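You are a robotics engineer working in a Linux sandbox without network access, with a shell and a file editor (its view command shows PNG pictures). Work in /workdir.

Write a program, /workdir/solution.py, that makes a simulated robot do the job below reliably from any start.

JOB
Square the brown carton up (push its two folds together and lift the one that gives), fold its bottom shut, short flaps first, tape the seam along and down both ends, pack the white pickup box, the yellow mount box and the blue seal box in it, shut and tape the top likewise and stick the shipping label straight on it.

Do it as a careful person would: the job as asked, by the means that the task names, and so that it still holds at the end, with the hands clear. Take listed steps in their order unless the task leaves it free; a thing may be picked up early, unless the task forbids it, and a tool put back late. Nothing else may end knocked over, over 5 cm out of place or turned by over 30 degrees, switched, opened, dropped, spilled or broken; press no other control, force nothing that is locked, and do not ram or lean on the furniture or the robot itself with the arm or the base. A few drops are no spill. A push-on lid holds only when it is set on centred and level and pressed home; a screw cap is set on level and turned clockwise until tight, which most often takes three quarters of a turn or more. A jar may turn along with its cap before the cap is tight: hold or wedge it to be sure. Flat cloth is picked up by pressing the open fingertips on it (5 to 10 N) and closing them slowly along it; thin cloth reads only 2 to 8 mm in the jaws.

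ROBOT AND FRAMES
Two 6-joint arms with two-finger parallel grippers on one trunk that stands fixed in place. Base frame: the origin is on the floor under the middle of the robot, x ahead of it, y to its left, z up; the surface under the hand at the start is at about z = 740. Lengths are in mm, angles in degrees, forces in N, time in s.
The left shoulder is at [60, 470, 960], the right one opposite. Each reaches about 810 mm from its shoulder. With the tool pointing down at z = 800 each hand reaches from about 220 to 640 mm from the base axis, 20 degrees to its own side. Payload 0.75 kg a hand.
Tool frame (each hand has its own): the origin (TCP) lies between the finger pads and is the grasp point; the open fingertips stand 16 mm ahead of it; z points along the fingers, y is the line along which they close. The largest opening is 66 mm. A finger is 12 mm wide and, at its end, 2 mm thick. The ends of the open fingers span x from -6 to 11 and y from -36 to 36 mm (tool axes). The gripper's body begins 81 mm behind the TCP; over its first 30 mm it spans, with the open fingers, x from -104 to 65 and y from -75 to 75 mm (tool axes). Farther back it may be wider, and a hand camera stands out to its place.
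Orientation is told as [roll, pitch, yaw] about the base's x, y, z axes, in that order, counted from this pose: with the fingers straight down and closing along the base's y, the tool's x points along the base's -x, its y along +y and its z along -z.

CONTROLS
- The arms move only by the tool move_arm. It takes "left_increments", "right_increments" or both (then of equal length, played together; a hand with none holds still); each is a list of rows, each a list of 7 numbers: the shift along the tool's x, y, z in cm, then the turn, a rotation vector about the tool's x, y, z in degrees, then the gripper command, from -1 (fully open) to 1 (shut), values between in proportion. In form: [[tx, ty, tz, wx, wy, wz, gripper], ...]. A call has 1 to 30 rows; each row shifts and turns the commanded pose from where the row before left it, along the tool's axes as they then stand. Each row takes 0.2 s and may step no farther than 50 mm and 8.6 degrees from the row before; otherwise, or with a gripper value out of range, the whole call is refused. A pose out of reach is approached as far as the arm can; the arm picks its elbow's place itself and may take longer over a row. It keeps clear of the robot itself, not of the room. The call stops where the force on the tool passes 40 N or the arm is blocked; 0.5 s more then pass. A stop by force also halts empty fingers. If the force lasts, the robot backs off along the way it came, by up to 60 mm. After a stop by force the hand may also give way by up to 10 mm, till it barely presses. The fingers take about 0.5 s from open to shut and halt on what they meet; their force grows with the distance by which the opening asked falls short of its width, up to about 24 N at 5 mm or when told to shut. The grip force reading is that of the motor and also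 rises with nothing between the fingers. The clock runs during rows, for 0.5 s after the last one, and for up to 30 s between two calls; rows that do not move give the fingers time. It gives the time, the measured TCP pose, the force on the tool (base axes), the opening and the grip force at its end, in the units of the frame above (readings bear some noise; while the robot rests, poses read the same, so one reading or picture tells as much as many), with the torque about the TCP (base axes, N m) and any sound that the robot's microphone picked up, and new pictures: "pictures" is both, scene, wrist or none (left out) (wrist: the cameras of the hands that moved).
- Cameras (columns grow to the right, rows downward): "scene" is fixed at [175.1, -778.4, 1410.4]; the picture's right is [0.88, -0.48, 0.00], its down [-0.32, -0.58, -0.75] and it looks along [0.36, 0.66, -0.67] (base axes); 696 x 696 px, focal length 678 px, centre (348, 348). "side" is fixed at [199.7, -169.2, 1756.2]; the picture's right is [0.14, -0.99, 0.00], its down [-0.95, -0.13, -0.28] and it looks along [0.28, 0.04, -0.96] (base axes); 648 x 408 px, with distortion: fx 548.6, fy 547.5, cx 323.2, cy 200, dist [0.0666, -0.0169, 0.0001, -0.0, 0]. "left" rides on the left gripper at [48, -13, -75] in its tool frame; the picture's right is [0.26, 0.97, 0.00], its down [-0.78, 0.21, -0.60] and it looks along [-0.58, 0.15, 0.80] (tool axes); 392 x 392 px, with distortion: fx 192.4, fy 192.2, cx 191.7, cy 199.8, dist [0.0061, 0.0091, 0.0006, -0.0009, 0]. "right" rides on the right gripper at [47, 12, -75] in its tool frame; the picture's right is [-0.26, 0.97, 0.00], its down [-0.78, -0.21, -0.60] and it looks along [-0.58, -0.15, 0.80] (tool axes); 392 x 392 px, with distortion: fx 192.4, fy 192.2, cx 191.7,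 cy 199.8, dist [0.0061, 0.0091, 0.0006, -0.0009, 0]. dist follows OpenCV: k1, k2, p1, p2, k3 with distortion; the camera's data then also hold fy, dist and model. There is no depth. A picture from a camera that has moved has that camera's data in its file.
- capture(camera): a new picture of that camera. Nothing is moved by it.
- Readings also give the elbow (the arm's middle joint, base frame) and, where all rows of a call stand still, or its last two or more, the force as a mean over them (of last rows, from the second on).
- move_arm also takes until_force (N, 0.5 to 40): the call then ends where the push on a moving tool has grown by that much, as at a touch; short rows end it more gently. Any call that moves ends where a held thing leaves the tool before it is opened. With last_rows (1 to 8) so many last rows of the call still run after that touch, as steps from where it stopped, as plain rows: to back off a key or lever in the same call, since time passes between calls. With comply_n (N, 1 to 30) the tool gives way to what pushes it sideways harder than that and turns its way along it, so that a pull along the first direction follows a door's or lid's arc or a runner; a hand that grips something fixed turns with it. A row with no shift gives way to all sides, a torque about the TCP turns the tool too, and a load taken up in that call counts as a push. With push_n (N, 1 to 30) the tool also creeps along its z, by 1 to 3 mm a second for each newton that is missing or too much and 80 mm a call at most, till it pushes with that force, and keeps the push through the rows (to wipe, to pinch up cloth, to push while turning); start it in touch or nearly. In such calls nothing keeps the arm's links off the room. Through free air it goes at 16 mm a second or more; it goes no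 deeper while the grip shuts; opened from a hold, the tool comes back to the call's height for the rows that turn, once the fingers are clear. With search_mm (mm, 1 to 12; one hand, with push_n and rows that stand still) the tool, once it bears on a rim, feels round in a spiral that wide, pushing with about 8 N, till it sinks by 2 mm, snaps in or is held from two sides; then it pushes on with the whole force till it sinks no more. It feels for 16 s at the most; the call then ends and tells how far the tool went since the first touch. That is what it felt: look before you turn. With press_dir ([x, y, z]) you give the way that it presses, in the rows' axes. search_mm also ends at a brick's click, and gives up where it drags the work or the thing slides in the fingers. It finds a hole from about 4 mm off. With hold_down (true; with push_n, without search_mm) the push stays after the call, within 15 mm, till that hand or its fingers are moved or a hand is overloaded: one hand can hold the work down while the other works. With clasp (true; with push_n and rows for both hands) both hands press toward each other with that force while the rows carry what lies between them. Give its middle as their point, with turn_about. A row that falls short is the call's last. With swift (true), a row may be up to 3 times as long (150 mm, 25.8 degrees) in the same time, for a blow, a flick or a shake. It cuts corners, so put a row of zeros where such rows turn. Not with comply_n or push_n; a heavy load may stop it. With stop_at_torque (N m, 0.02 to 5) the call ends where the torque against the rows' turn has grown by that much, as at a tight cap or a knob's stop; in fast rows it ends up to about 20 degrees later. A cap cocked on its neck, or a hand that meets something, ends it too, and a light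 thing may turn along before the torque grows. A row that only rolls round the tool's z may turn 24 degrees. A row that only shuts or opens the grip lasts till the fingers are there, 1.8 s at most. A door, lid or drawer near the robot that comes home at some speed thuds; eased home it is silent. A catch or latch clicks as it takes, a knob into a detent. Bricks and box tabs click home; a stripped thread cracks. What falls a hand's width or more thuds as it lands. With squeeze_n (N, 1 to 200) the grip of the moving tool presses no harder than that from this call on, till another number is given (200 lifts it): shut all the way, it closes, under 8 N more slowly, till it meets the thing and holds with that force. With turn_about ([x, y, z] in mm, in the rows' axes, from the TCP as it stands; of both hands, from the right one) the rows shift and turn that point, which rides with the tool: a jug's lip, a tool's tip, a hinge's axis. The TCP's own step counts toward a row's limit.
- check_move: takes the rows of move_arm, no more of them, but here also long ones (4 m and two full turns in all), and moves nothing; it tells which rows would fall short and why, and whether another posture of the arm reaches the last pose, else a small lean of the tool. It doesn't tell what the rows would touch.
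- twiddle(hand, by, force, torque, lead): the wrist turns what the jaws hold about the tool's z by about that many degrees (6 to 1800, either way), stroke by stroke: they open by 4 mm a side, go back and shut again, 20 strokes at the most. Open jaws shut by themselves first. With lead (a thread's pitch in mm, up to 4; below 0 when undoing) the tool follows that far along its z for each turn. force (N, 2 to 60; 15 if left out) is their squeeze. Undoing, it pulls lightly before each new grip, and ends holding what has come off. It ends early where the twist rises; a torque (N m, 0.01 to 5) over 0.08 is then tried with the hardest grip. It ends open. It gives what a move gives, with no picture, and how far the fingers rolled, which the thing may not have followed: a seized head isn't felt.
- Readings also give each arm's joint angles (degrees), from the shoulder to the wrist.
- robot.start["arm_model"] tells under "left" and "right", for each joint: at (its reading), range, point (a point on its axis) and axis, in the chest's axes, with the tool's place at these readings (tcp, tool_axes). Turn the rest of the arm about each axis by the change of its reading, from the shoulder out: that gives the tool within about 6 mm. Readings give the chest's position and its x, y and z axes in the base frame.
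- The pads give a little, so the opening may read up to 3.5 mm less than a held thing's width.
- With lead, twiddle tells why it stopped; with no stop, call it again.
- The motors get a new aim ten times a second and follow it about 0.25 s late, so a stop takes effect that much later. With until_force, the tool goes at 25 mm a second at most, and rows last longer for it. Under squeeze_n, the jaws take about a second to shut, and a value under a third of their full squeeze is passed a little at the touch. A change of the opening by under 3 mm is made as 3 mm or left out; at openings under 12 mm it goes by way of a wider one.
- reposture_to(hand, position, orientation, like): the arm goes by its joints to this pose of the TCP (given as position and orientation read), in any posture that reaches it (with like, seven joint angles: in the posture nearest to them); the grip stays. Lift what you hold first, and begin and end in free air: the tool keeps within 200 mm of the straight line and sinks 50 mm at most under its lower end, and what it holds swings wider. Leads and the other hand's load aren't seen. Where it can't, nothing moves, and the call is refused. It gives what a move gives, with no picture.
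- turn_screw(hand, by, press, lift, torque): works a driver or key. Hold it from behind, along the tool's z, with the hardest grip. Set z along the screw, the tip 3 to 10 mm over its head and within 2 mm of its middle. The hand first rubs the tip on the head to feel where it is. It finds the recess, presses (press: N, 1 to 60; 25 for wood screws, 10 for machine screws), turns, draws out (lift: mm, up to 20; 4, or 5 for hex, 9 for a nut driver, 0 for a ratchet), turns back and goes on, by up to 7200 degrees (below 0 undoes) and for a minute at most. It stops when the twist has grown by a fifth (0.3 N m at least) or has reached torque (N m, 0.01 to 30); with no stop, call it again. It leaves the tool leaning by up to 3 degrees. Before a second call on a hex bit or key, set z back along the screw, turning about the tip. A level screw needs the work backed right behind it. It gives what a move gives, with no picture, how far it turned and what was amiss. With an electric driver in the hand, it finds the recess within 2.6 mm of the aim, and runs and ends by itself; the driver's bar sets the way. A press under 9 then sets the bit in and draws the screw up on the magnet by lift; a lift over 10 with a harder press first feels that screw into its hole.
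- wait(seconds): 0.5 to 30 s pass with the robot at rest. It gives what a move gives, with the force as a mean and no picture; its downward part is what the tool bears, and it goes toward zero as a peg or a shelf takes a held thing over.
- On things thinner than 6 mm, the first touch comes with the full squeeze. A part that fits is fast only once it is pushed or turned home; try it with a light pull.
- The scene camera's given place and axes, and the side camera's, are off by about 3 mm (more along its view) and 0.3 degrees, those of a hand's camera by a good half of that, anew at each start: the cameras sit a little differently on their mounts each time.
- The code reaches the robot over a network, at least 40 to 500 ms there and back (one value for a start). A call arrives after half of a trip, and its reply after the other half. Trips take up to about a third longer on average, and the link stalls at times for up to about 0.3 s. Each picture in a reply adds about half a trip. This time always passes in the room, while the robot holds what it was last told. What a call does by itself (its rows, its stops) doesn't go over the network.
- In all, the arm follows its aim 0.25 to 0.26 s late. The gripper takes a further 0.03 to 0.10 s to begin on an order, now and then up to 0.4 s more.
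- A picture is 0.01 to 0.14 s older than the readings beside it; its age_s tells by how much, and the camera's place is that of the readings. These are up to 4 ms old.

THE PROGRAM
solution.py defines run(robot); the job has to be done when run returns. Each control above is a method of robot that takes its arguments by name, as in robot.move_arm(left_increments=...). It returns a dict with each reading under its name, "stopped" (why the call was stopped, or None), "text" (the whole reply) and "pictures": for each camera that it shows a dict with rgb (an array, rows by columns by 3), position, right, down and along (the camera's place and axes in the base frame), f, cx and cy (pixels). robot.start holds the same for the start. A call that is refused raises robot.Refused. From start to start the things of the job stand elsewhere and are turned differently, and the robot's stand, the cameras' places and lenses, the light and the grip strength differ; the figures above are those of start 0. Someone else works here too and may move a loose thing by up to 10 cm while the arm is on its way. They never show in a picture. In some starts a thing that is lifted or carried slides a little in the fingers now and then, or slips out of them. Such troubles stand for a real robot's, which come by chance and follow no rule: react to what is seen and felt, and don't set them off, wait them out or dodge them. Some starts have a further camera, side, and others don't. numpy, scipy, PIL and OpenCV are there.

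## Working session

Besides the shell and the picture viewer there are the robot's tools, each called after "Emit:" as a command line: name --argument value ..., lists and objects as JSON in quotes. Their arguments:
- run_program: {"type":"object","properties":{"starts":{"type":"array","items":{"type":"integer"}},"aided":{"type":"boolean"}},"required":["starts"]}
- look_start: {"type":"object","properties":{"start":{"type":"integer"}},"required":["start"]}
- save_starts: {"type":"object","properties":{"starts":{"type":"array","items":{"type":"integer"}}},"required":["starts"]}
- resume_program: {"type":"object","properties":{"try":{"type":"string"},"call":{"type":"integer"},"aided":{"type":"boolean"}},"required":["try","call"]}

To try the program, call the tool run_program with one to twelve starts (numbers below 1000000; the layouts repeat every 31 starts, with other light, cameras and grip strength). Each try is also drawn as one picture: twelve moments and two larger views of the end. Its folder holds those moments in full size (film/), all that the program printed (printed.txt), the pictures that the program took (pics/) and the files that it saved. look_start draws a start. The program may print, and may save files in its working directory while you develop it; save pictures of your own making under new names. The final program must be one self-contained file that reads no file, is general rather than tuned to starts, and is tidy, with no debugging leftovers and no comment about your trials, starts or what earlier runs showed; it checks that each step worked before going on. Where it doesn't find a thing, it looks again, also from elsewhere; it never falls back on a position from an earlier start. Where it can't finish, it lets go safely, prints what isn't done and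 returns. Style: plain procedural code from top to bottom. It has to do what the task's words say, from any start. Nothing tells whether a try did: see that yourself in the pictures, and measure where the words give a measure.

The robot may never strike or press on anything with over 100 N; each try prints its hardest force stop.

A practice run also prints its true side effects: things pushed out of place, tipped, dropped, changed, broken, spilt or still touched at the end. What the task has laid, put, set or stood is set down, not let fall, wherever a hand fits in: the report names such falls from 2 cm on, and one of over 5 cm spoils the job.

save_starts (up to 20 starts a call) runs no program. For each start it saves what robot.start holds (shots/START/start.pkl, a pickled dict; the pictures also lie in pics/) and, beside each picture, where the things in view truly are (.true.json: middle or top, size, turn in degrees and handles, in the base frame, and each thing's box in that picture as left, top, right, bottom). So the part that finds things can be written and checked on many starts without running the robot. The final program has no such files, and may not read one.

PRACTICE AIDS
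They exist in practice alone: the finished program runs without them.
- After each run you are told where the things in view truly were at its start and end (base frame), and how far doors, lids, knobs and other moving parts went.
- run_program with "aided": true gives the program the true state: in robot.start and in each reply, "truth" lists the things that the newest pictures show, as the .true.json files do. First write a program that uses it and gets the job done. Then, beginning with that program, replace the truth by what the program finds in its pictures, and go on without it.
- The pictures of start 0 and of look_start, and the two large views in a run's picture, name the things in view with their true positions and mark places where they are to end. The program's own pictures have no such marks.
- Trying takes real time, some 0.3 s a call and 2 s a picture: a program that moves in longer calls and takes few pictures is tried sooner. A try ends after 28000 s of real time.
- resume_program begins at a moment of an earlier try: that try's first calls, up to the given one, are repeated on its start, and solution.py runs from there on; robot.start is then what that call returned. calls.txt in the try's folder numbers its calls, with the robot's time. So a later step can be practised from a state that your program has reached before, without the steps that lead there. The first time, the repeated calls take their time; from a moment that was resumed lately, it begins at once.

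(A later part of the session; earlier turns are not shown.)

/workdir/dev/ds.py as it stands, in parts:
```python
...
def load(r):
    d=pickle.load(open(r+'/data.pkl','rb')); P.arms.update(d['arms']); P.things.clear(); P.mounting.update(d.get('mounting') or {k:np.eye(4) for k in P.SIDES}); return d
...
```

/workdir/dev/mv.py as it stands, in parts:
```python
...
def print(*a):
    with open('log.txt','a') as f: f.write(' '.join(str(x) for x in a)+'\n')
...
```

```bash
cd /workdir/dev/p; cat 7_tape.py 8_pack.py 9_run.py; cat ../h.py; cat /workdir/solution.py
```

```text
# ---------------------------------------------------------------- taping

def gun_at(seam, point, lean):
    """The gun with its roller at this point of the seam's frame, and its handle leading by `lean`."""
    orientation = np.column_stack([-Z, -X, Y]) @ rz(lean)
    return seam @ pose(point - orientation @ ROLLER, orientation)


def run_tape():
    """Rolls the gun up the near end, along the seam and down the far end, and cuts the tape off there."""
    seam, arm = seam_frame(), arms[LEFT]
    lag, sounds = np.zeros(3), []

    def aim(point, lean, force=(0, 0, 0)):
        tool = gun_at(seam, point + lag, lean) @ inverse(arm.hold)
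        return pushing(LEFT, tool, seam[:3, :3] @ force, apply(arm.hold, ROLLER))

    def roll(point, lean=0, force=(0, 0, 0), free=(1, 1, 1), until=None, step=10):
        """Steers the roller to the point; what it falls short in the free directions is added to the next aims."""
        for _ in range(5):
            sounds.append(move({LEFT: aim(point, lean, force)}, step=step, turn=4))
            reached = apply(inverse(seam) @ tool_now(LEFT) @ arm.hold, ROLLER)
            lag[:] += 0.8 * np.clip(point - reached, -15, 15) * free
            note("roller", point, reached, lag, sounds[-1])
            if until is None or until(*reached):
                return reached
        raise Trouble("the roller does not follow the carton")

    on_wall, on_top = (0, 1, 1), (1, 1, 0)
    # The gun droops between the pads; pushing its roller against the front wall sets it to a known slant.
    arm.hold = gun_hold(33)
    travel(LEFT, aim((-50, 185, -30), 0))
    roll((-50, 175, -45), until=lambda x, y, z: abs(z + 45) < 5)
    roll((-50, 107, -45), until=lambda x, y, z: y < 109, step=6)
    roll((-110, 125, -45))
    roll((-160, 115, -40))
    roll((-160, 0, -30), step=15)
    roll((-140, 0, -58), until=lambda x, y, z: abs(y) < 3 and abs(z + 58) < 5, step=15)
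    near = roll((-125.5, 0, -58), 0, 5 * X, on_wall)[0]
    roll((near, 0, -30), 0, 5 * X, on_wall)
    roll((near, 0, -8), 0, 5 * X, on_wall, lambda x, y, z: z > -14)
    roll((near, 0, 16), 0, 1.5 * X, on_wall, lambda x, y, z: z > 12 or x > near + 12, step=6)
    roll((near + 24, 0, 18), free=on_top, until=lambda x, y, z: x > near + 18, step=6)
    lag[2] = 0
    top = roll((near + 30, 0, 15.5), 0, X - 12 * Z, on_top, lambda x, y, z: x > near + 22)[2]
    withdraw([RIGHT], 50 * Z)
    withdraw([RIGHT], seam[:3, :3] @ (-90, -110, 30))
    for along, lean in ((90, 20), (150, 40), (205, 55)):
        roll((near + along, 0, top), lean, 2 * X - 12 * Z, (0.5, 0.5, 0))
    move({RIGHT: fork_at(seam, (-50, -10, 50), 20, 40)})
    go({RIGHT: fork_at(seam, (-50, -10, 20), 20, 40)})
    move({RIGHT: pushing(RIGHT, fork_at(seam, (-50, -10, CARD), 20, 40), -18 * Z)}, step=8)
    far = near + LONG + 2 * (CARD + ROLLER_RADIUS)
    roll((far - 18, 0, top), 65, 2 * X - 8 * Z, on_top, lambda x, y, z: x > far - 26)
    roll((far + 3, 0, top - 8), 65, X, until=lambda x, y, z: x > far - 3 and z < top - 4, step=6)
    lag[0] = 0
    roll((far, 0, top - 25), 65, -2 * X, on_wall, lambda x, y, z: z < top - 18, step=6)
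    roll((far, 0, top - 45), 65, -5 * X, on_wall)
    roll((far, 0, -60), 65, -5 * X, on_wall, lambda x, y, z: z < -55)
    roll((far, 0, -60), 35, -5 * X, on_wall)
    roll((far + 35, 0, -60), 35)
    roll((far + 60, 0, top + 30), 35, step=20)
    withdraw([RIGHT], 70 * Z)
    arm.hold = gun_hold()
    if not any("rip" in sound for sound in sounds):
        raise Trouble("no tape came off the roll")


def shut_and_tape():
    if things[CARTON].flaps.get(BACK, 0) < 26:
        turn_to(ACROSS)
        fold_short_flaps()
        start_back_flap()
    shut_long_flaps()
    pick(GUN, LEFT)
    run_tape()
    world.seams += 1
    put(LEFT, arms[LEFT].origin)
    bend(dict.fromkeys(SHORT_FLAPS, 90.0))
    measure_carton()


# ---------------------------------------------------------------- turning the carton over and packing it

# Each box's place in the seam's frame.
SLOTS = {"white box": (-44, 29), "yellow box": (-50, -29), "blue box": (55, 0)}


def tip_over():
    """Rolls the carton between both hands onto its side, with its open flaps towards the robot."""
    carton = things[CARTON]
    turn_to(ACROSS)
    start = carton.frame @ pose(orientation=rx(90) @ rz(180))
    lifted = pose((world.spot[0] + 10, start[1, 3], TABLE + 185), rz(90))
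    end = pose((world.spot[0] + 45, start[1, 3], TABLE + SHORT / 2 + CARD), rz(90) @ rx(90))

    def hands(frame, out=0, push=0):
        """Open fingertips on both end walls."""
        frame = frame @ pose((0, 35, -8), rx(18))
        stage = {side: frame @ aimed(-way * (LONG / 2 + CARD + out) * X, way * X, way * Y) for side, way in SIGN.items()}
        return {side: pushing(side, stage[side], way * push * frame[:3, 0]) for side, way in SIGN.items()}

    jaws(SIDES, 46)
    bring(raised(hands(start, 35), 90))
    go(hands(start, 30), hands(start, 10), step=15)
    move(hands(start), hands(start, push=11), step=4.5)
    move(hands(lifted, push=11), step=10)
    move(*(hands(lifted @ pose(orientation=rx(angle)), push=11) for angle in range(6, 91, 6)), step=15, turn=8)
    move(hands(shifted(end, 25 * Z), push=11), step=15)
    move(hands(end, push=11), step=6)
    move(hands(end), hands(end, 25), step=6)
    move(raised(hands(end, 40), 110))
    carton.upright, carton.skew = False, 180 - carton.skew
    carton.flaps = {(wall, FAR_END): 90.0 for wall in HINGE}
    set_carton((*end[:2, 3], ACROSS))
    measure_carton()


def spread_long_flaps():
    """Bends the long flaps outwards, to make room for the hand."""
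    seam = seam_frame()

    def inside(angle, off=0, push=0):
        stage = {}
        for side in SIDES:
            way = SIGN[side]
            point, inward = on_long_flap(way, 0, -angle, 58, -7.5 - off)
            tool = seam @ aimed(point, (way * sin(37), way * 0.1, -cos(37)), -way * Y)
            stage[side] = pushing(side, tool, -push * seam[:3, :3] @ inward)
        return stage

    jaws(SIDES, 0)
    bring(raised(inside(0, 18), 60))
    go(inside(0, 18), step=15)
    move(inside(0), *(inside(angle, push=min(7, angle / 2)) for angle in range(8, 41, 8)), step=7)
    move(inside(20), inside(0, 12), step=10)
    move(raised(inside(0, 12), 70))
    bend({FRONT: -16.0, BACK: -16.0})
    measure_carton()


def pack(name):
    """Stands a box in its slot; the hand leans towards the carton's middle."""
    thing, (x, y) = things[name], SLOTS[name]
    side = side_of(thing.frame[:2, 3])
    rest(OTHER[side])
    pick(name, side)
    arm, seam = arms[side], seam_frame()
    orientation = axes((np.sign(x) * sin(8) * (name != "white box"), np.sign(y) * sin(15), -1), -np.sign(x) * Y)
    box = pose(orientation=orientation) @ arm.hold
    low, high = corners(placed(box, thing.solids))[0].min(0), corners(placed(box, thing.solids))[0].max(0)
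    floor = -2 * HINGE["front"] + CARD
    tool = seam @ pose((x - (low[0] + high[0]) / 2, y - (low[1] + high[1]) / 2, floor - low[2]), orientation)
    travel(side, over(side, tool, 200))
    go({side: over(side, tool, 95)}, step=20)
    go({side: shifted(tool, 35 * Z)}, step=10)
    move({side: shifted(tool, 5 * Z)}, step=8)
    note("packed", apply(inverse(tool), tool_now(side)[:3, 3]))
    let_go(side, arm.opening + 10)
    thing.frame = None
    world.packed.append(name)
    move({side: shifted(tool, 30 * Z)}, step=8)
    move({side: over(side, tool, 95)}, {side: over(side, tool, 200)}, step=20)


def pack_boxes():
    turn_to(ACROSS)
    if things[CARTON].flaps.get(FRONT, 0) > -6:
        spread_long_flaps()
    for name in SLOTS:
        if name not in world.packed:
            pack(name)
    measure_carton()


# ---------------------------------------------------------------- the label

def stick_label():
    """Peels the label off its feeder with the right hand, lays it on the carton and presses it on with the left."""
    turn_to(ACROSS)
    rest(LEFT)
    inspect(FEEDER, RIGHT)
    feeder, top = things[FEEDER].frame @ pose(75 * Z), seam_frame() @ pose(CARD * Z)

    def pinch(frame, x, z, tilt, aside):
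        return {RIGHT: frame @ aimed(np.array([x, 0, z]), (cos(tilt), 0, -sin(tilt)), Z, PAD) @ turned(ry(aside), PAD)}

    def holding(frame, x, z, tilt=35):
        return pinch(frame, x, z, tilt, aside)

    def merit(tilt, aside):
        stages = [pinch(feeder, -72, z, tilt, aside) for z in (12, 90)] + [pinch(top, -49, z, 35, aside) for z in (25, 90)]
        return min(room_for(stages), 14) - tilt / 10 - abs(aside) / 10

    def dab(x, z, press=0):
        return {LEFT: pushing(LEFT, top @ leaning(np.array([x, 0, z]), 20, 225, -45), -press * Z)}

    jaws([RIGHT], 33)
    tilt, aside = max(product(range(30, 52, 4), range(-60, 61, 15)), key=lambda way: merit(*way))
    note("label way", tilt, aside, merit(tilt, aside))
    travel(RIGHT, holding(feeder, -78, 30, tilt)[RIGHT])
    go(holding(feeder, -72, 12, tilt), step=10)
    go(holding(feeder, -49, 0, tilt), step=8)
    jaws([RIGHT], 0)
    move(holding(feeder, -55, 12, tilt), holding(feeder, -72, 35, tilt), holding(feeder, -72, 90, tilt), step=6)
    note("peeled")
    arms[RIGHT].load = wire([cuboid((-35, -60, 16), (42, 0, 110), turned(ry(-aside), PAD))], 20)
    travel(RIGHT, holding(top, -60, 125)[RIGHT])
    arms[RIGHT].load = None
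    go(holding(top, -19, 90), step=15)
    for x, z in ((-19, 70), (-30, 52), (-42, 30), (-49, 8)):
        go(holding(top, x, z), step=6)
    jaws([LEFT], 43)
    travel(LEFT, dab(40, 50)[LEFT])
    go(dab(40, 12))
    move(dab(40, 0, 6), step=5)
    jaws([RIGHT], 8)
    move(holding(top, -62, 10), holding(top, -85, 18), step=5)
    move(holding(top, -170, 100), step=20)
    note("laid")
    move(dab(40, 25))
    for x in (0, -25, -48):
        go(dab(x, 15))
        move(dab(x, 0, 6), step=5)
        move(dab(x, 20))
    move(dab(60, 100))


# ---------------------------------------------------------------- the job

def work_zones():
    """The room that the carton and the hands need while it stands."""
    return placed(on_table(*world.spot, 0), [*disc((0, 0), 160, 0, 300, 4), cuboid((-90, -260, 30), (110, 260, 300))])


def squaring_zones(start, place):
    """The room that the flat carton needs on its way, and the hands at its folds."""
    flat = [cuboid((-195, -136, 0), (195, 136, 300))]
    return ([zone for step in np.linspace(start, place, 6) for zone in placed(on_table(*step), flat)]
            + placed(on_table(*place), [cuboid((-330, -75, 0), (330, 95, 300))]))


def make_room():
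    """Chooses where to work, and moves what is in the way there."""
    start = place_of(things[CARTON].frame)
    start[2] = ACROSS + wrap(start[2] - ACROSS)
    edge = 400 - inside_table((400, 0))
    x = max(edge + 85, 378)
    world.spot = np.array([x, SHOULDER[LEFT][1] - np.sqrt(565 ** 2 - (x - SHOULDER[LEFT][0]) ** 2)])
    movable, choice, least = [GUN, *BOXES], [], max(edge + 100, 405)
    for x, y, world.dodge in product(least + np.array([0, 15, 30]), range(-105, 31, 15), (0, 25)):
        place = np.array([x, y, ACROSS])
        fold = left_fold(place, FLAT)
        room = min(room_for([{RIGHT: at_right_fold(fold, LONG + SHORT + 15, 0)}], [CARTON, "table", *movable]),
                   gap(apply(on_table(*place), wire(FLAT_SHAPE, 40)), obstacles([CARTON, "table", *movable])) + 10)
        zones = squaring_zones(start, place) + work_zones()
        moves = sum(gap(apply(things[name].frame, wire(things[name].solids, 30)), zones) < 0 for name in movable)
        cost = 20 * max(0, 22 - room) + 50 * moves + norm(place - start) / 4 + 1.5 * max(y + 95, 0) + x + 2 * world.dodge
        choice.append((cost, place, world.dodge))
    _, world.flat_place, world.dodge = min(choice, key=lambda entry: entry[0])
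    note("plan", round(edge), world.spot, start, world.flat_place, world.dodge)
    clear(squaring_zones(start, world.flat_place) + work_zones())


def turn_over():
    if things[CARTON].upright:
        tip_over()
    stand_up()


def put_gun_back():
    gun, home = things[GUN], world.home_of_gun
    if gun.frame is None or apart(gun.frame, home, 20, 12) > 1:
        for shift in (0, 60, 120, 180, 240):
            spot = world.spot - (0, shift)
            frame = carton_frame((*spot, ACROSS), True, things[CARTON].solids) if shift else things[CARTON].frame
            if gap(apply(home, wire(gun.solids, 15)), placed(frame, things[CARTON].solids)) > 20:
                break
        if shift:
            turn_to(ACROSS, spot)
        rest(RIGHT)
        pick(GUN, LEFT)
        put(LEFT, home)


STEPS = [("find the things", find_things), ("make room", make_room), ("square the carton up", square_up),
         ("stand it bottom up", stand_up), ("shut and tape its bottom", shut_and_tape), ("turn it over", turn_over),
         ("pack the boxes", pack_boxes), ("shut and tape its top", shut_and_tape), ("stick the label on", stick_label),
         ("put the tape gun back", put_gun_back), ("take the hands away", lambda: rest(*SIDES))]


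def run(robot):
    wake(robot)
    for what, step in STEPS:
        step()
# dev harness: taps the robot, logs, keeps views and truth, checkpoints
import os; os.environ['OMP_NUM_THREADS']=os.environ['OPENBLAS_NUM_THREADS']='1'
import sys,os,pickle,time,traceback,copy,glob,numpy as np,cv2
cv2.setNumThreads(1)
sys.path.insert(0,'/workdir/dev')
import prog as P, lay
from scipy.spatial.transform import Rotation as Rot
np.set_printoptions(suppress=True,precision=0,linewidth=250)
D=dict(calls=0,truth={},first={},views=[],log=[],clock=0.,tag='',last={},scene=set())
def fmt(x):
    if isinstance(x,(float,np.floating)): return '%.2f'%x if abs(x)<1.5 else '%.0f'%x
    if isinstance(x,(np.ndarray,tuple,list)): return '['+' '.join('%.0f'%v if not isinstance(v,str) else v for v in np.ravel(x))+']'
    return str(x)
def log(*a):
    with open('log.txt','a') as f: f.write('%d %.0f '%(D['calls'],D['clock'])+' '.join(map(fmt,a))+'\n')
P.say=lambda t:log('SAY',t)
class Tap:
    def __init__(s,r): s.r=r; s.start=r.start; s.Refused=r.Refused; s.see(r.start)
    def see(s,r):
        D['clock']=r.get('clock',D['clock'])
        if r.get('truth') and (r.get('pictures') or not D['last']):
            D['last']={t['name']:t for t in r['truth']}; D['truth'].update(D['last'])
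            if D['tag'] in('','find_things'):
                for k,t in D['last'].items(): D['first'].setdefault(k,t)
    def __getattr__(s,n):
        def f(**k):
            r=getattr(s.r,n)(**k); D['calls']+=1; s.see(r)
            D['log'].append((D['calls'],n,D['tag'],{a:b for a,b in r.items() if a not in('pictures','text','truth')},{s:a.sent.copy() for s,a in P.arms.items()}))
            if r.get('stopped'): log('STOP',r['stopped'][:100])
            if r.get('heard') and 'rip' not in str(r['heard']): log('heard',str(r['heard'])[:60])
            return r
        return f
def true_carton(t=None):
    t=t or D['last']; X,Y,Z=np.eye(3); th=next((t['brown carton %s wall'%n]['now'] for n in('left','right') if 'brown carton %s wall'%n in t),87)
    e=np.array([P.cos(th),0,P.sin(th)]); n=np.array([-e[2],0,e[0]]); A=[];B=[]
    for k,m in {'front':-75*e-1.75*Z,'back':75*e+1.75*Z,'left':-110*X+1.75*n,'right':110*X-1.75*n}.items():
        w=t.get('brown carton' if k=='front' else f'brown carton {k} wall')
        if w: A.append(m); B.append(w['centre'])
        for end,s in(('bottom',-1),('top',1)):
            w=t.get(f'brown carton {k} {end} flap')
            if w and 'pivot' in w: A.append(m+s*Y*P.HINGE[k]); B.append(w['pivot'])
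    if len(A)<3: return None,th
    A=np.array(A);B=np.array(B,float); R=Rot.align_vectors(B-B.mean(0),A-A.mean(0))[0].as_matrix(); return P.pose(B.mean(0)-R@A.mean(0),R),th
def carton_text():
    K,th=true_carton(); t=D['last']
    return 'true '+(fmt(P.place_of(K))+' z%.0f'%K[2,3] if K is not None else '')+' sk%.0f '%th+' '.join(n[13]+n.split()[3][0].upper()+'%.0f'%v['now'] for n,v in sorted(t.items(),key=lambda x:x[0].split()[::-1]) if 'flap' in n and 'now' in v and abs(v['now'])>1.5)
def scene(tag=''):
    p=P.world.robot.capture(camera='scene')['pictures']['scene']; cv2.imwrite('s%04d_%s.jpg'%(D['calls'],tag.replace(' ','_')),p['rgb'][...,::-1]); log('scene',tag,carton_text())
def note(*a):
    x=()
    if a[0]==P.CARTON: x=(carton_text(),)
    elif a[0] in lay.NAMES:
        F=lay.frame(D['truth'],a[0])
        if F is not None:
            e=a[1]-P.place_of(F); e[2]=P.wrap(e[2],360 if a[0]==P.GUN else 90 if 'blue' in a[0] else 180); x=('err',e)
    log(*a,*x)
    if a[0] in D['scene']: scene(a[0])
P.note=note
_snap=P.snapshot
def snapshot(side,*a,**k):
    v=_snap(side,*a,**k); w=P.SimpleNamespace(**{k:x for k,x in vars(v).items() if k not in('colour','red','green','blue','hidden')})
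    w.truth=D['last']; w.tag=D['tag']; w.call=D['calls']; w.hold=getattr(P.arms[side],'hold',None); w.carton=copy.deepcopy(P.things.get(P.CARTON)); D['views'].append(w); return v
P.snapshot=snapshot
def state(): return dict(arms=P.arms,things=P.things,mounting=P.mounting,world={k:v for k,v in vars(P.world).items() if k!='robot'},calls=D['calls'],truth=D['truth'],first=D['first'])
def wrapf(name):
    f=getattr(P,name)
    def g(*a,**k):
        old,D['tag']=D['tag'],name; log('>>',name,*[x for x in a if isinstance(x,str)]); pickle.dump(state(),open('ck%d.pkl'%D['calls'],'wb'))
        try: return f(*a,**k)
        finally: D['tag']=old
    setattr(P,name,g); P.STEPS[:]=[(s[0],g if s[1] is f else s[1],*s[2:]) for s in P.STEPS]
for n in 'find_things make_room pick put drag push_folds_together overbend stand_up swing fold_short_flaps start_back_flap shut_long_flaps run_tape tip_over spread_long_flaps pack stick_label put_gun_back recover search'.split():
    if hasattr(P,n): wrapf(n)
def restore(robot,run,call):
    d=pickle.load(open(glob.glob(f'/workdir/runs/{run}*')[0]+f'/ck{call}.pkl','rb'))
    P.arms.update(d['arms']); P.things.update(d['things']); P.mounting.update(d['mounting']); vars(P.world).update(d['world']); P.world.robot=robot
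    D.update(calls=call,truth=d['truth'],first=d['first'],tag='resumed')
def steps(a,b=None):
    for s in P.STEPS[a:b]: s[1]()
def guard(f):
    def run(robot):
        t=time.time(); r=Tap(robot)
        try: f(r)
        except Exception as e:
            tb=traceback.extract_tb(sys.exc_info()[2]); log('ERROR',str([(x.name,x.lineno) for x in tb[1:] if x.name!='g']),repr(e))
            try: scene('error')
            except Exception: pass
        log('end, real %.0f s, cpu %.0f'%(time.time()-t,time.process_time())); pickle.dump(dict(state(),views=D['views'],log=D['log']),open('data.pkl','wb'))
    return run
import sys; sys.path.insert(0,'/workdir/dev')
from h import *
@guard
def run(robot):
    D['scene']={P.CARTON,'held','packed','peeled','laid','overbent','back flap'}
    P.wake(robot); steps(0); scene('end')
```

```bash
cd /workdir; ls runs | tail -12; cat dev/l; cat dev/tapef.py; cat dev/ed.py; cat /tmp/t.py; for s in 10 0 3 21 24 7 12 16; do echo $s: $(grep -E '>> (run_tape|shut_long)' runs/082_start$s*/log.txt | awk '{print $1,$4}'); done
```

```text
078_start10
079_start10
080_start10
081_start10
082_start0
082_start10
082_start12
082_start16
082_start21
082_start24
082_start3
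082_start7
#!/bin/bash
# l RUN[_startN] [grep pattern] [tail]
for d in /workdir/runs/$1*; do echo "== $(basename $d)"; grep -E "${2:-.}" $d/log.txt | cut -c1-${W:-170} | tail -${3:-60}; done
# tapef.py RUN.. : roller place, lean, estimated force on the carton (seam frame) per call of run_tape
import sys,glob,pickle,numpy as np,prog as P
f=lambda v:' '.join('%.0f'%x for x in v)
for run in sys.argv[1:]:
  for dd in glob.glob(f'/workdir/runs/{run}*'):
    d=pickle.load(open(dd+'/data.pkl','rb')); P.arms.update(d['arms']); P.mounting.update(d['mounting']); L=d['log']; S=None; print(dd[-11:])
    for i,(c,n,tag,r,sent) in enumerate(L[:-1]):
        if tag!='run_tape' or 'left_position' not in r: 
            if tag!='run_tape': S=None
            continue
        if S is None: S=P.seam_frame(pickle.load(open(f'{dd}/ck{c-1}.pkl','rb'))['things'][P.CARTON].frame); print(' pass',c)
        a=P.arms['left']; a.read=q=L[i+1][4]['left']; P.take_readings(r); T,pts,ax=P.chain('left',P.joints_now('left')); G=T@P.gun_hold(33); p=P.apply(G,P.ROLLER)
        J=np.cross(ax,p-pts)/1000; tq=np.radians(q-a.read)*P.STIFFNESS; w=1/(np.radians(P.FRICTION+.15)*P.STIFFNESS)
        F=np.linalg.lstsq(J*w[:,None],tq*w,rcond=None)[0]@S[:3,:3]; g=(P.inverse(S)@G); p=P.apply(P.inverse(S),p)
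        if abs(p[1])<12 and np.abs(q-sent['left']).max()>.01 and p[0]>float(__import__('os').environ.get('X0',-130)): print('  %d [%s] l%.0f F[%s] o%.1f %s'%(c,f(p),P.bearing((-g[2,0],-g[0,0])),f(F),r['left_opening'],(r.get('heard') or '')[:14]))
import re,glob
def sub(f,a,b):
    f=glob.glob('/workdir/dev/p/'+f+'*')[0]; s=open(f).read(); assert s.count(a)==1,(f,s.count(a),a[:80]); open(f,'w').write(s.replace(a,b))
def put(code):
    """replace top-level functions by name wherever they are"""
    for part in re.split(r'\n\n\n(?=def )',code.strip('\n')):
        name=re.match(r'def (\w+)',part).group(1); hit=0
        for f in sorted(glob.glob('/workdir/dev/p/*.py')):
            s=open(f).read(); m=re.search(r'^def %s\(.*?\n(?=\n*(?:[^\s)]|\Z))'%name,s,re.S|re.M)
            if m: open(f,'w').write(s[:m.start()]+part.rstrip('\n')+'\n'+s[m.end():]); hit+=1; last=f; prev=name
        if not hit:
            s=open(last).read(); m=re.search(r'^def %s\(.*?\n(?=\n*(?:[^\s)]|\Z))'%prev,s,re.S|re.M); open(last,'w').write(s[:m.end()]+'\n\n'+part.rstrip('\n')+'\n'+s[m.end():]); prev=name
def drop(name):
    for f in sorted(glob.glob('/workdir/dev/p/*.py')):
        s=open(f).read(); m=re.search(r'^def %s\(.*?\n(?=[^\s)]|\Z)'%name,s,re.S|re.M)
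        if m: open(f,'w').write(s[:m.start()]+s[m.end():])
import glob,sys,pickle,numpy as np,cv2
sys.path.insert(0,'/workdir/dev'); import prog as P
def prof(run,calls):
    d=pickle.load(open(f'/workdir/runs/{run}/data.pkl','rb')); P.arms.update(d['arms']); P.mounting.update(d['mounting'])
    for v in d['views']:
        if not any(a<=v.call<=b for a,b in calls) or v.carton is None: continue
        P.develop(v); S=P.seam_frame(v.carton.frame); cam=P.camera_of(v); e=np.sign(P.apply(P.inverse(S),cam[:3,3])[0])
        edge=np.array([e*113.5,0,3.5]); path=np.array([edge-e*s*P.X for s in range(212,13,-11)]+[edge-s*P.Z for s in (14,22,30,38)])
        def col(y):
            px=P.project(v,cam,P.apply(S,path+y*P.Y))[0]; return np.array([P.sample(c,px) for c in (v.red,v.green,v.blue)]),P.sample(v.hidden,px,0,1)
        (a,h1),(b,h2),(c,h3),(dd,h4)=col(-8),col(8),col(-50),col(50); card=(c+dd)/2; hid=(h1+h2+h3+h4)>0
        f=lambda m:' '.join(' .' if h else '%2.0f'%(x*100) for x,h in zip(m,hid))
        rg=np.minimum(*[(t-card)[0]-(t-card)[1] for t in (a,b)]); rb=np.minimum(*[(t-card)[0]-(t-card)[2] for t in (a,b)])
        print(run[9:],v.call,v.side[0],'rg',f(rg)); print('         rb',f(rb))
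prof('082_start10',[(470,478),(840,846)]);prof('082_start21',[(598,606)]);prof('082_start24',[(449,455)]);prof('082_start0',[(480,486)])
10: 356 shut_long_flaps 399 run_tape 707 shut_long_flaps 770 run_tape
0: 366 shut_long_flaps 406 run_tape 707 shut_long_flaps 771 run_tape
3: 341 shut_long_flaps 384 run_tape
21: 487 shut_long_flaps 530 run_tape
24: 337 shut_long_flaps 379 run_tape 666 shut_long_flaps 730 run_tape
7: 319 shut_long_flaps 362 run_tape 668 shut_long_flaps
12:
16: 445 shut_long_flaps 486 run_tape 799 shut_long_flaps 863 run_tape
```

```bash
cd /workdir; python3 dev/tapef.py 082_start24 2>&1 | head -80
```

```text
082_start24
 pass 380
  391 [-122 -2 -56] l-1 F[4 -1 -1] o21.8 
  392 [-120 1 -32] l-1 F[4 -2 -1] o21.8 rip
  393 [-119 -1 -9] l-1 F[6 3 -2] o21.8 rip
  394 [-109 -3 23] l-2 F[-1 -1 0] o21.6 
  395 [-100 3 14] l-1 F[1 1 -2] o21.6 
  396 [-100 -0 13] l-0 F[2 -1 -16] o21.6 rip
  399 [-18 -4 13] l18 F[2 5 -10] o21.6 rip, rip
  400 [40 1 5] l38 F[1 0 -10] o22.7 rip, rip
  401 [91 5 -3] l52 F[1 -1 -9] o23.2 rip, rip
  406 [115 3 -6] l61 F[1 1 -4] o23.2 rip
  407 [124 -4 7] l64 F[-0 2 0] o21.6 
  408 [129 -2 6] l65 F[0 2 -0] o21.6 
  409 [124 -0 -9] l66 F[-1 1 -0] o21.6 
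  410 [123 1 -31] l66 F[-4 -1 -1] o21.6 rip
  411 [123 -1 -59] l66 F[-4 -0 -1] o21.6 
  412 [124 -2 -61] l38 F[-6 -0 -6] o22.1 
  413 [163 2 -64] l35 F[-0 2 -0] o22.1 
  414 [188 0 37] l35 F[-1 4 -1] o21.8 snap
 pass 731
  742 [-119 -3 -54] l-2 F[5 2 -4] o22.1 rip
  743 [-117 1 -32] l-1 F[5 1 -0] o22.1 snap, rip
  744 [-116 -0 -8] l-1 F[5 1 -0] o22.1 rip
  745 [-105 -2 16] l-2 F[0 0 -0] o21.6 rip
  746 [-94 2 21] l-1 F[-1 -2 -1] o21.6 
  747 [-95 -1 11] l-0 F[2 2 -14] o21.6 
  750 [-17 -3 12] l18 F[2 4 -10] o21.6 rip, rip
  751 [39 3 3] l38 F[1 -1 -10] o22.4 rip, rip
  752 [93 5 -5] l51 F[1 0 -8] o23.2 rip, rip
  758 [120 3 -8] l61 F[0 0 -3] o23.2 rip
  759 [127 -6 7] l64 F[-0 1 -0] o21.6 
  760 [132 -3 5] l65 F[0 2 -0] o21.6 
  761 [127 2 -13] l65 F[-1 -0 -0] o21.6 
  762 [126 1 -31] l66 F[-4 0 -1] o21.6 rip
  763 [125 1 -62] l66 F[-4 -1 -1] o21.8 
  764 [125 -1 -61] l38 F[-6 2 -6] o22.1 snap, rip
  765 [167 1 -61] l35 F[-0 1 -1] o22.1 
  766 [190 1 31] l35 F[0 2 1] o22.1 snap
```

```bash
cd /workdir; cat > /tmp/q.py <<'E'
import pickle,glob
for s in (7,16):
    d=pickle.load(open(glob.glob(f'/workdir/runs/082_start{s}')[0]+'/data.pkl','rb'))
    for c,n,tag,r,sent in d['log'][-4:]:
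        ks=[k for k in r if 'reach' in k]
        print(s,c,n,tag,r.get('stopped'),[(k,r[k]) for k in ks], r.get('right_joint angles'), r.get('clock'))
E
python3 /tmp/q.py; grep -h -E 'STOP|ERROR' runs/082_start{3,12,21}/log.txt | cut -c1-330; cat dev/dryrun.py; cat dev/dall
```

```text
7 686 move_arm swing None [] [34.9, 13.7, 0.0, 116.3, -133.1, -36.8, 85.7] 1359.5
7 687 reposture_to swing None [] [34.9, 13.7, 0.0, 116.3, -133.1, -36.8, 85.7] 1360.4
7 688 move_arm swing None [('right hand out of reach, approached as far as the arm can', "row 24 (row 24: the arm can't take that pose from this posture; short by 7.0 mm and 2.0 degrees)")] [48.8, -12.5, 0.0, 127.4, -47.1, -0.6, -1.1] 1366.2
7 689 capture  None [] None None
16 979 move_arm stick_label None [] [38.3, 29.0, 0.0, 106.3, 89.8, 41.1, -33.7] 2101.4
16 980 move_arm stick_label None [] [38.3, 29.0, 0.0, 106.3, 89.8, 41.1, -33.7] 2103.4
16 981 move_arm stick_label None [('right hand out of reach, approached as far as the arm can', "row 1 (row 1: the arm can't take that pose from this posture; short by 0.0 mm and 3.0 degrees)")] [38.3, 29.0, 0.0, 106.3, 90.2, 41.2, -34.3] 2105.6
16 982 capture  None [] None None
422 772 STOP stopped in row 25 (left hand): the held thing left the tool; the commanded pose is now the measured 
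422 772 ERROR [('run', 6), ('steps', 79), ('shut_and_tape', 1696), ('put', 1127), ('travel', 505), ('move', 357)] Trouble('stopped in row 25 (left hand): the held thing left the tool; the commanded pose is now the measured one')
97 181 STOP stopped in row 4 (left hand): the held thing left the tool; the commanded pose is now the measured o
97 181 ERROR [('run', 6), ('steps', 79), ('make_room', 1880), ('clear', 1163), ('put', 1127), ('travel', 505), ('move', 357)] Trouble('stopped in row 4 (left hand): the held thing left the tool; the commanded pose is now the measured one')
469 813 STOP stopped in row 1 (right hand): the held thing left the tool; the commanded pose is now the measured 
719 1296 STOP stopped in row 6 (right hand): the held thing left the tool; the commanded pose is now the measured 
719 1296 ERROR [('run', 6), ('steps', 79), ('pack_boxes', 1790), ('pack', 1765), ('pick', 1104), ('move', 357)] Trouble('stopped in row 6 (right hand): the held thing left the tool; the commanded pose is now the measured one')
# whole job on the kinematic mock with perfect perception
import os; os.environ['OMP_NUM_THREADS']=os.environ['OPENBLAS_NUM_THREADS']='1'
import sys,traceback,time,numpy as np,cv2,pickle
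from mock import *
np.set_printoptions(suppress=True,precision=0,linewidth=200)
EDGE={0:328,8:328,30:285}
def fake(n):
    T=lay.truth(n)
    def find():
        P.things[P.CARTON]=P.SimpleNamespace(upright=False,skew=P.FLAT,flaps={}); f=lay.flat_truth(T); P.set_carton(f)
        for k in lay.NAMES:
            F=lay.frame(T,k)
            if F is None and k==P.GUN: F=P.on_table(600,280,-85)
            if F is not None: P.things[k]=P.SimpleNamespace(frame=F,solids=P.SHAPES[k])
        e=EDGE.get(n,min(f[0]-165,250)); P.world.table=T.get('edge',np.array([[e,-650],[880,-650],[880,500],[e,500]],np.float32)); P.world.home_of_gun=P.things[P.GUN].frame
    P.STEPS[0]=('find',find)
P.snapshot=lambda s:None
P.locate=lambda name,*a,**k:P.things[name].frame
P.fit_carton=lambda *a,**k:True
P.gripping=lambda *a:True
_j=P.jaws
def jaws(sides,o,sq=200):
    _j(sides,o,sq)
    if o==0 and sq<200:
        for s in sides: P.arms[s].opening=3
P.jaws=jaws
_m=P.move
P.move=lambda *a,**k:_m(*a,**k)+'rip'
P.pushing=lambda side,tool,force,at=None:tool
import warnings; warnings.simplefilter('ignore')
_r=P.orders_for
LOW={}
def rows_for(side,poses):
    q=P.arms[side].sent; fn=next(f.name for f in traceback.extract_stack()[::-1] if f.name not in('rows_for','move','go','<lambda>','<dictcomp>','settle','jaws','withdraw'))
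    for T in poses:
        q=P.joints_for(side,T,q)
        if q is None: break
        m=min(P.margin(q),abs(q[4])+3)
        if m<LOW.get((fn,side),(99,))[0]: LOW[fn,side]=(m,q)
        if m<0: print('   joints',side,q); break
    return _r(side,poses)
P.orders_for=rows_for; P.HAND_WEIGHT=P.HAND_WEIGHT*0; P.FRICTION=P.FRICTION*0; P.GUN_WEIGHT=0
_t=P.travel
def travel(side,goal,*a,**k):
    try: return _t(side,goal,*a,**k)
    except P.Trouble as e:
        if 'no room' in str(e) or 'no free way' in str(e):
            end=goal if goal.ndim==1 else P.joints_for(side,goal); al=list(P.FIXTURES)+list(P.things)
            raise P.Trouble(str(e)[:22]+str({n[:6]:round(c) for n in al+['other'] for c in [P.clearance(side,[end],P.obstacles([m for m in al if m!=n]))] if c<15}))
        raise
P.travel=travel
def dry(n,watch=None,verbose=False):
    fake(n); r=Mock(n); r.watch=watch; P.wake(r); t=time.time(); out=[]
    P.note=lambda *a:out.append(a) if a[0] in('plan','label way') else None
    try:
        for what,step in P.STEPS: r.what=what; step()
        print(n,'ok sim %.0f cpu %.0f'%(r.t,time.time()-t),*out[0][1:],*out[-1][1:])
    except P.Trouble as e:
        tb=traceback.extract_tb(sys.exc_info()[2]); print(n,'FAIL',what,[(x.name,x.lineno) for x in tb[1:] if 'prog' in x.filename][-4:],e,*(out[0][1:] if out else ()))
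    if verbose:
        for k,(m,q) in LOW.items():
            if m<10: print('   ',*k,'%.0f'%m,q)
    LOW.clear()
    return r
if __name__=='__main__':
    for n in sys.argv[1:]: dry(int(n),verbose=len(sys.argv)<3)
#!/bin/bash
cd /workdir/dev; (python3 dryrun.py 0 1 4 5 7 8 9 10 11 12 15 > /tmp/a.txt & python3 dryrun.py 16 20 21 22 23 24 25 26 28 30 > /tmp/b.txt; wait; cat /tmp/a.txt /tmp/b.txt) > /tmp/c.txt; echo ok: $(grep " ok " /tmp/c.txt | cut -d' ' -f1); grep FAIL /tmp/c.txt | cut -c1-200 | head -6
```

```bash
cd /workdir; for s in 10 0 3 21 24 7 16; do echo $s: $(grep -E '^[0-9]+ [0-9]+ brown carton' runs/082_start$s/log.txt | sed -E 's/.*\] ([0-9.]+) ([0-9]+) true.*/\1/'); done; ls runs/082_start24/*.jpg | wc -l; ls runs/082_start24/ | grep -E 'peeled|laid|end'; W=150 dev/l 082_start24 'brown carton' 22
```

```text
10: 0.99 0.99 1.00 0.97 0.78 0.85 0.84 0.71 0.79 0.88 0.80 0.68 0.62 0.71 0.76 0.64 0.67 0.65 0.81
0: 0.99 0.99 0.98 0.87 0.81 0.80 0.90 0.80 0.89 0.90 0.83 0.65 0.75 0.81 0.81 0.65 0.71 0.79 0.82
3: 1.00 1.00 1.00 0.85 0.79 0.94 0.78
21: 0.97 1.00 1.00 0.98 0.98 0.98 0.96 0.86 0.77 0.88 0.14 0.74 0.81 0.85 0.74 0.71 0.83 0.64
24: 0.98 0.98 0.93 0.88 0.81 0.87 0.77 0.83 0.81 0.67 0.66 0.66 0.61 0.76 0.67 0.67 0.64 0.80 0.87
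7: 0.97 1.00 0.97 0.86 0.77 0.91 0.89 0.86 0.92 0.93 0.95 0.87 0.93 0.98 0.93
16: 1.00 0.99 0.98 0.96 0.98 0.97 0.91 0.83 0.84 0.94 0.77 0.76 0.85 0.82 0.67 0.74 0.76 0.85 0.75 0.68 0.80 0.78
30
s0824_peeled.jpg
s0850_laid.jpg
s0915_end.jpg
== 082_start24
456 852 brown carton [377 4 -92 87] 0.81 355 true [382 9 -91] z866 sk87 bB90 fB90 lB90 rB90
457 852 scene brown carton true [382 8 -91] z866 sk87 lB90
482 912 brown carton [417 2 -92 92] 0.67 337 true [425 6 -91] z818 sk88 bB90 fB90 lB90 rB90
483 912 scene brown carton true  sk87 
510 966 brown carton [378 6 -93 89] 0.66 290 true [383 5 -91] z792 sk88 bB90 fB90 lB90
511 966 scene brown carton true [383 5 -91] z792 sk87 
532 1012 brown carton [374 2 -93 93 -16 -7] 0.66 276 true [379 5 -92] z792 sk87 bB90 fB90 lB90 bT-14 fT-16
533 1012 scene brown carton true [379 5 -92] z792 sk87 
616 1156 brown carton [374 4 -94 90 -14 -17] 0.61 428 true [379 5 -92] z792 sk87 bB90 fB90 lB90 bT-14 fT-16
617 1156 scene brown carton true [379 5 -92] z792 sk87 
635 1195 brown carton [374 1 -94 92 -14 -13 54 51] 0.76 346 true [379 4 -93] z792 sk88 bB90 fB90 lB90 bT-14 fT-16 lT50 rT48
636 1195 scene brown carton true  sk87 
665 1250 brown carton [373 -0 -94 93 -14 38] 0.67 442 true [379 5 -93] z792 sk87 bB90 fB90 lB90 bT-14 fT35 lT88 rT82
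666 1250 scene brown carton true  sk87 
691 1312 brown carton [377 0 -135 92 -13 39] 0.67 413 true [382 5 -135] z792 sk87 bB90 fB90 lB90 bT-14 fT34 lT88 rT82
692 1312 scene brown carton true  sk87 
786 1492 brown carton [379 -2 -135 92] 0.64 312 true [384 2 -135] z792 sk87 bB90 fB90 lB90 bT90 fT90 lT90 rT90
787 1492 scene brown carton true  sk87 
808 1539 brown carton [381 8 -94 91] 0.80 380 true [387 8 -93] z792 sk87 bB90 fB90 lB90 bT90 fT90 lT90 rT90
809 1539 scene brown carton true  sk87 
889 1689 brown carton [378 -116 -93 94] 0.87 404 true [384 -112 -92] z792 sk87 bB90 fB90 lB90 bT90 fT90 lT90 rT90
890 1689 scene brown carton true [384 -111 -92] z793 sk87 rT90
```

```bash
cd /workdir/runs/082_start24; python3 -c "
import cv2,numpy as np
a=[cv2.imread(f) for f in ('s0824_peeled.jpg','s0915_end.jpg')]
cv2.imwrite('/tmp/a.png',cv2.resize(np.hstack(a),None,fx=.8,fy=.8,interpolation=cv2.INTER_AREA))"; grep -A32 '>> stick_label' log.txt | cut -c1-120 | grep -v 'scene'
```

```text
787 1492 >> stick_label
787 1492 >> swing
808 1539 brown carton [381 8 -94 91] 0.80 380 true [387 8 -93] z792 sk87 bB90 fB90 lB90 bT90 fT90 lT90 rT90
812 1543 label feeder [485 -437 -5] 0.84 0.96 136 err [-9 -2 0]
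813 1545 label way 30 0 3
823 1569 peeled
849 1613 laid
864 1629 >> put_gun_back
864 1629 >> swing
876 1661 STOP stopped in row 7 (left hand): the held thing left the tool; the commanded pose is now the measured o
889 1689 brown carton [378 -116 -93 94] 0.87 404 true [384 -112 -92] z792 sk87 bB90 fB90 lB90 bT90 fT90 lT90 rT90
890 1689 >> pick tape gun left
894 1695 tape gun [571 317 -60] 0.76 0.95 137 err [-1 -4 -1]
898 1701 tape gun [572 317 -60] 0.69 0.84 122 err [0 -4 -1]
904 1710 >> put left
915 1727 end, real 2214 s, cpu 32
```

View /tmp/a.png

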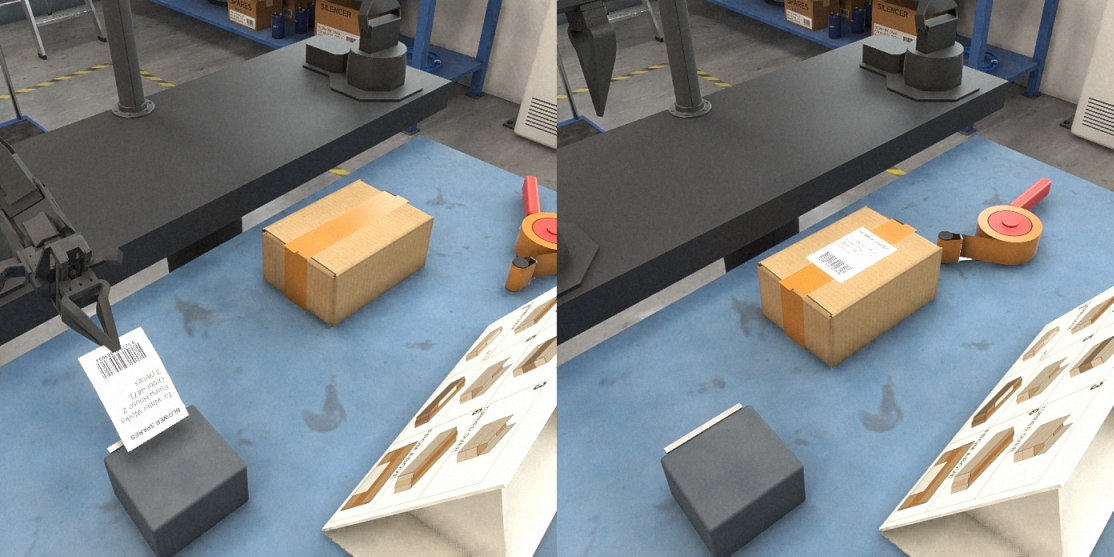

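```bash
cd /workdir; cat > /tmp/q.py <<'E'
import pickle,glob,numpy as np
for s in (3,12,21,24,10,0,16,7):
    d=pickle.load(open(glob.glob(f'/workdir/runs/082_start{s}')[0]+'/data.pkl','rb')); L=d['log']
    for i,(c,n,tag,r,sent) in enumerate(L):
        if r.get('stopped'):
            p=next(x[3] for x in L[i-1::-1] if 'left_position' in x[3])
            print(s,c,tag,r['stopped'][15:32],r['stopped'][90:],'| open',r['left_opening'],r['right_opening'],'| dL',np.round(np.subtract(r['left_position'],p['left_position'])),'dR',np.round(np.subtract(r['right_position'],p['right_position'])),r.get('heard'))
E
python3 /tmp/q.py; cat dev/mock.py
```

```text
3 422 put 25 (left hand): t  measured one | open 0.0 66.0 | dL [ -48.  182. -253.] dR [-0.  1.  4.] thud
12 97 put 4 (left hand): th measured one | open 0.0 66.0 | dL [32.  5. 47.] dR [0. 0. 0.] None
21 469 start_back_flap 1 (right hand): t  measured one | open 28.0 28.3 | dL [-1.  2. -2.] dR [-1. -3. -2.] None
21 719 pick 6 (right hand): t  measured one | open 0.0 15.7 | dL [0. 0. 0.] dR [ 1.  0. 52.] None
24 876 swing 7 (left hand): th measured one | open 41.7 42.0 | dL [-17.   9.  -5.] dR [ 14. -16.   4.] None
0 690 start_back_flap 1 (left hand): th measured one | open 26.4 26.0 | dL [ 1.  1. -0.] dR [-0. -1.  1.] None
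0 836 swing 4 (right hand): t  measured one | open 42.0 42.1 | dL [-31.  11.  -4.] dR [34. -1. -2.] None
16 931 swing 7 (left hand): th measured one | open 42.0 41.5 | dL [-14.   2.  -3.] dR [ 5. -4. -0.] None
7 302 start_back_flap 1 (right hand): t  measured one | open 26.1 26.4 | dL [1. 1. 1.] dR [ 0. -1.  1.] None
7 679 swing 2 (right hand): t  measured one | open 42.4 42.1 | dL [7. 1. 2.] dR [-9. -8.  2.] None
import sys,os,glob,json,importlib.util,pickle,numpy as np
sys.path.insert(0,'/workdir/dev')
from scipy.spatial.transform import Rotation as Rot
import prog as P, lay
class Mock:
    class Refused(Exception): pass
    def __init__(s,n):
        s.start=pickle.load(open(f'/workdir/shots/{n}/start.pkl','rb')); s.start['truth']=list(lay.truth(n).values()); s.t=0
        s.q={k:np.delete(s.start[k+'_joint angles'],2) for k in P.SIDES}; s.o={k:66. for k in P.SIDES}
        s.T={k:P.pose(s.start[k+'_position'],Rot.from_euler('xyz',s.start[k+'_orientation'],degrees=True).as_matrix()@P.DOWN) for k in P.SIDES}
        s.lens={k:P.inverse(s.T[k])@P.camera_in(s.start['pictures'][k]) for k in P.SIDES}; s.watch=None
    def rep(s):
        r={'stopped':None,'clock':s.t}
        for k in P.SIDES:
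            q=s.q[k]; r.update({k+'_position':list(s.T[k][:3,3]),k+'_orientation':list(Rot.from_matrix(s.T[k][:3,:3]@P.DOWN).as_euler('xyz',degrees=True)),k+'_joint angles':[q[0],q[1],0,*q[2:]],k+'_force':[0,0,0],k+'_opening':s.o[k]})
        return r
    def move_arm(s,**kw):
        n=max(len(kw.get(k+'_increments') or []) for k in P.SIDES)
        for i in range(n):
            for k in P.SIDES:
                for row in (kw.get(k+'_increments') or [])[i:i+1]:
                    assert np.linalg.norm(row[:3])<=5.001 and np.linalg.norm(row[3:6])<=8.6 and abs(row[6])<=1,row
                    s.T[k]=s.T[k]@P.pose(np.array(row[:3])*10,P.rotation(row[3:6])); s.q[k]=P.joints_for(k,s.T[k],s.q[k]); s.o[k]=33*(1-row[6])
            if s.watch: s.watch(s)
        s.t+=0.8+0.2*n; return s.rep()
    def capture(s,camera):
        p=dict(s.start['pictures'][camera]); C=s.T[camera]@s.lens[camera]; p.update(position=C[:3,3],right=C[:3,0],down=C[:3,1],along=C[:3,2]); return {'pictures':{camera:p}}
    def wait(s,seconds): s.t+=seconds; return s.rep()
    def reposture_to(s,**k): s.t+=0.8; return s.rep()
if __name__=='__main__':
    os.makedirs('/tmp/dry',exist_ok=True); os.chdir('/tmp/dry'); open('log.txt','w')
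    sp=importlib.util.spec_from_file_location('sol','/workdir/solution.py'); m=importlib.util.module_from_spec(sp); sp.loader.exec_module(m)
    for n in sys.argv[1:]: m.run(Mock(int(n)))
    print(open('log.txt').read()[-1500:])
```

```bash
cd /workdir; cp -r dev/p /tmp/p_082; cat > /tmp/q.py <<'E'
import pickle,glob,numpy as np
for s in (3,21,24,10,0,16,7):
    d=pickle.load(open(glob.glob(f'/workdir/runs/082_start{s}')[0]+'/data.pkl','rb')); L=d['log']
    print(s,[(tag[:5],r['left_opening'],r['right_opening']) for c,n,tag,r,sent in L if tag=='stand_up' and r.get('left_opening',99)<9][-4:], [r['left_opening'] for c,n,tag,r,sent in L if tag=='shut_long_flaps' and 0.3<r.get('left_opening',99)<9][:3])
E
python3 /tmp/q.py; for s in 10 0 3 21 24 7 16; do echo $s: $(grep -B3 '>> shut_long' runs/082_start$s/log.txt | grep -E '^[0-9]+ [0-9]+ brown carton' | sed -E 's/.*carton \[[^ ]+ [^ ]+ [^ ]+ [^ ]+ ([^]]*)\].*sk[0-9]+/[\1]/; s/[bflr]B90//g'); done
```

```text
3 [('stand', 2.8, 3.1), ('stand', 2.8, 3.1), ('stand', 3.1, 3.1), ('stand', 3.1, 3.4)] [2.5, 2.8, 2.8]
21 [('stand', 2.8, 3.1), ('stand', 2.8, 3.1), ('stand', 2.8, 3.1), ('stand', 2.8, 3.1)] [2.8, 2.8, 2.8]
24 [('stand', 2.8, 2.8), ('stand', 2.8, 2.8), ('stand', 2.8, 3.1), ('stand', 2.8, 3.1)] [2.5, 2.8, 2.8]
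10 [('stand', 2.8, 2.8), ('stand', 2.8, 2.9), ('stand', 3.2, 3.2), ('stand', 3.2, 3.2)] [2.7, 2.7, 2.7]
0 [('stand', 2.9, 2.9), ('stand', 2.9, 2.9), ('stand', 3.3, 3.3), ('stand', 3.3, 3.3)] [2.8, 2.8, 2.8]
16 [('stand', 3.0, 2.8), ('stand', 3.0, 2.8), ('stand', 3.0, 2.8), ('stand', 3.2, 2.8)] [2.5, 2.8, 2.8]
7 [('stand', 2.9, 3.0), ('stand', 2.9, 3.0), ('stand', 3.2, 3.0), ('stand', 3.2, 3.0)] [2.9, 2.9, 2.9]
10: [36] bB35 lB83 rB87 [-15 38] bT-14 fT35 lT88 rT83
0: [38] bB36 lB83 rB88 fT2 [-15 39] bT-14 fT37 lT88 rT82
3: [35] bB34 lB83 rB88
21: [39] bB36 lB85
24: [37] bB34 lB82 rB88 [-14 38] bT-14 fT35 lT88 rT82
7: [36] bB36 lB83 rB88 [-13 36] bT-12 fT35 lT88 rT82
16: [38] bB36 lB82 rB88 [-15 38] bT-14 fT37 lT88 rT82
```

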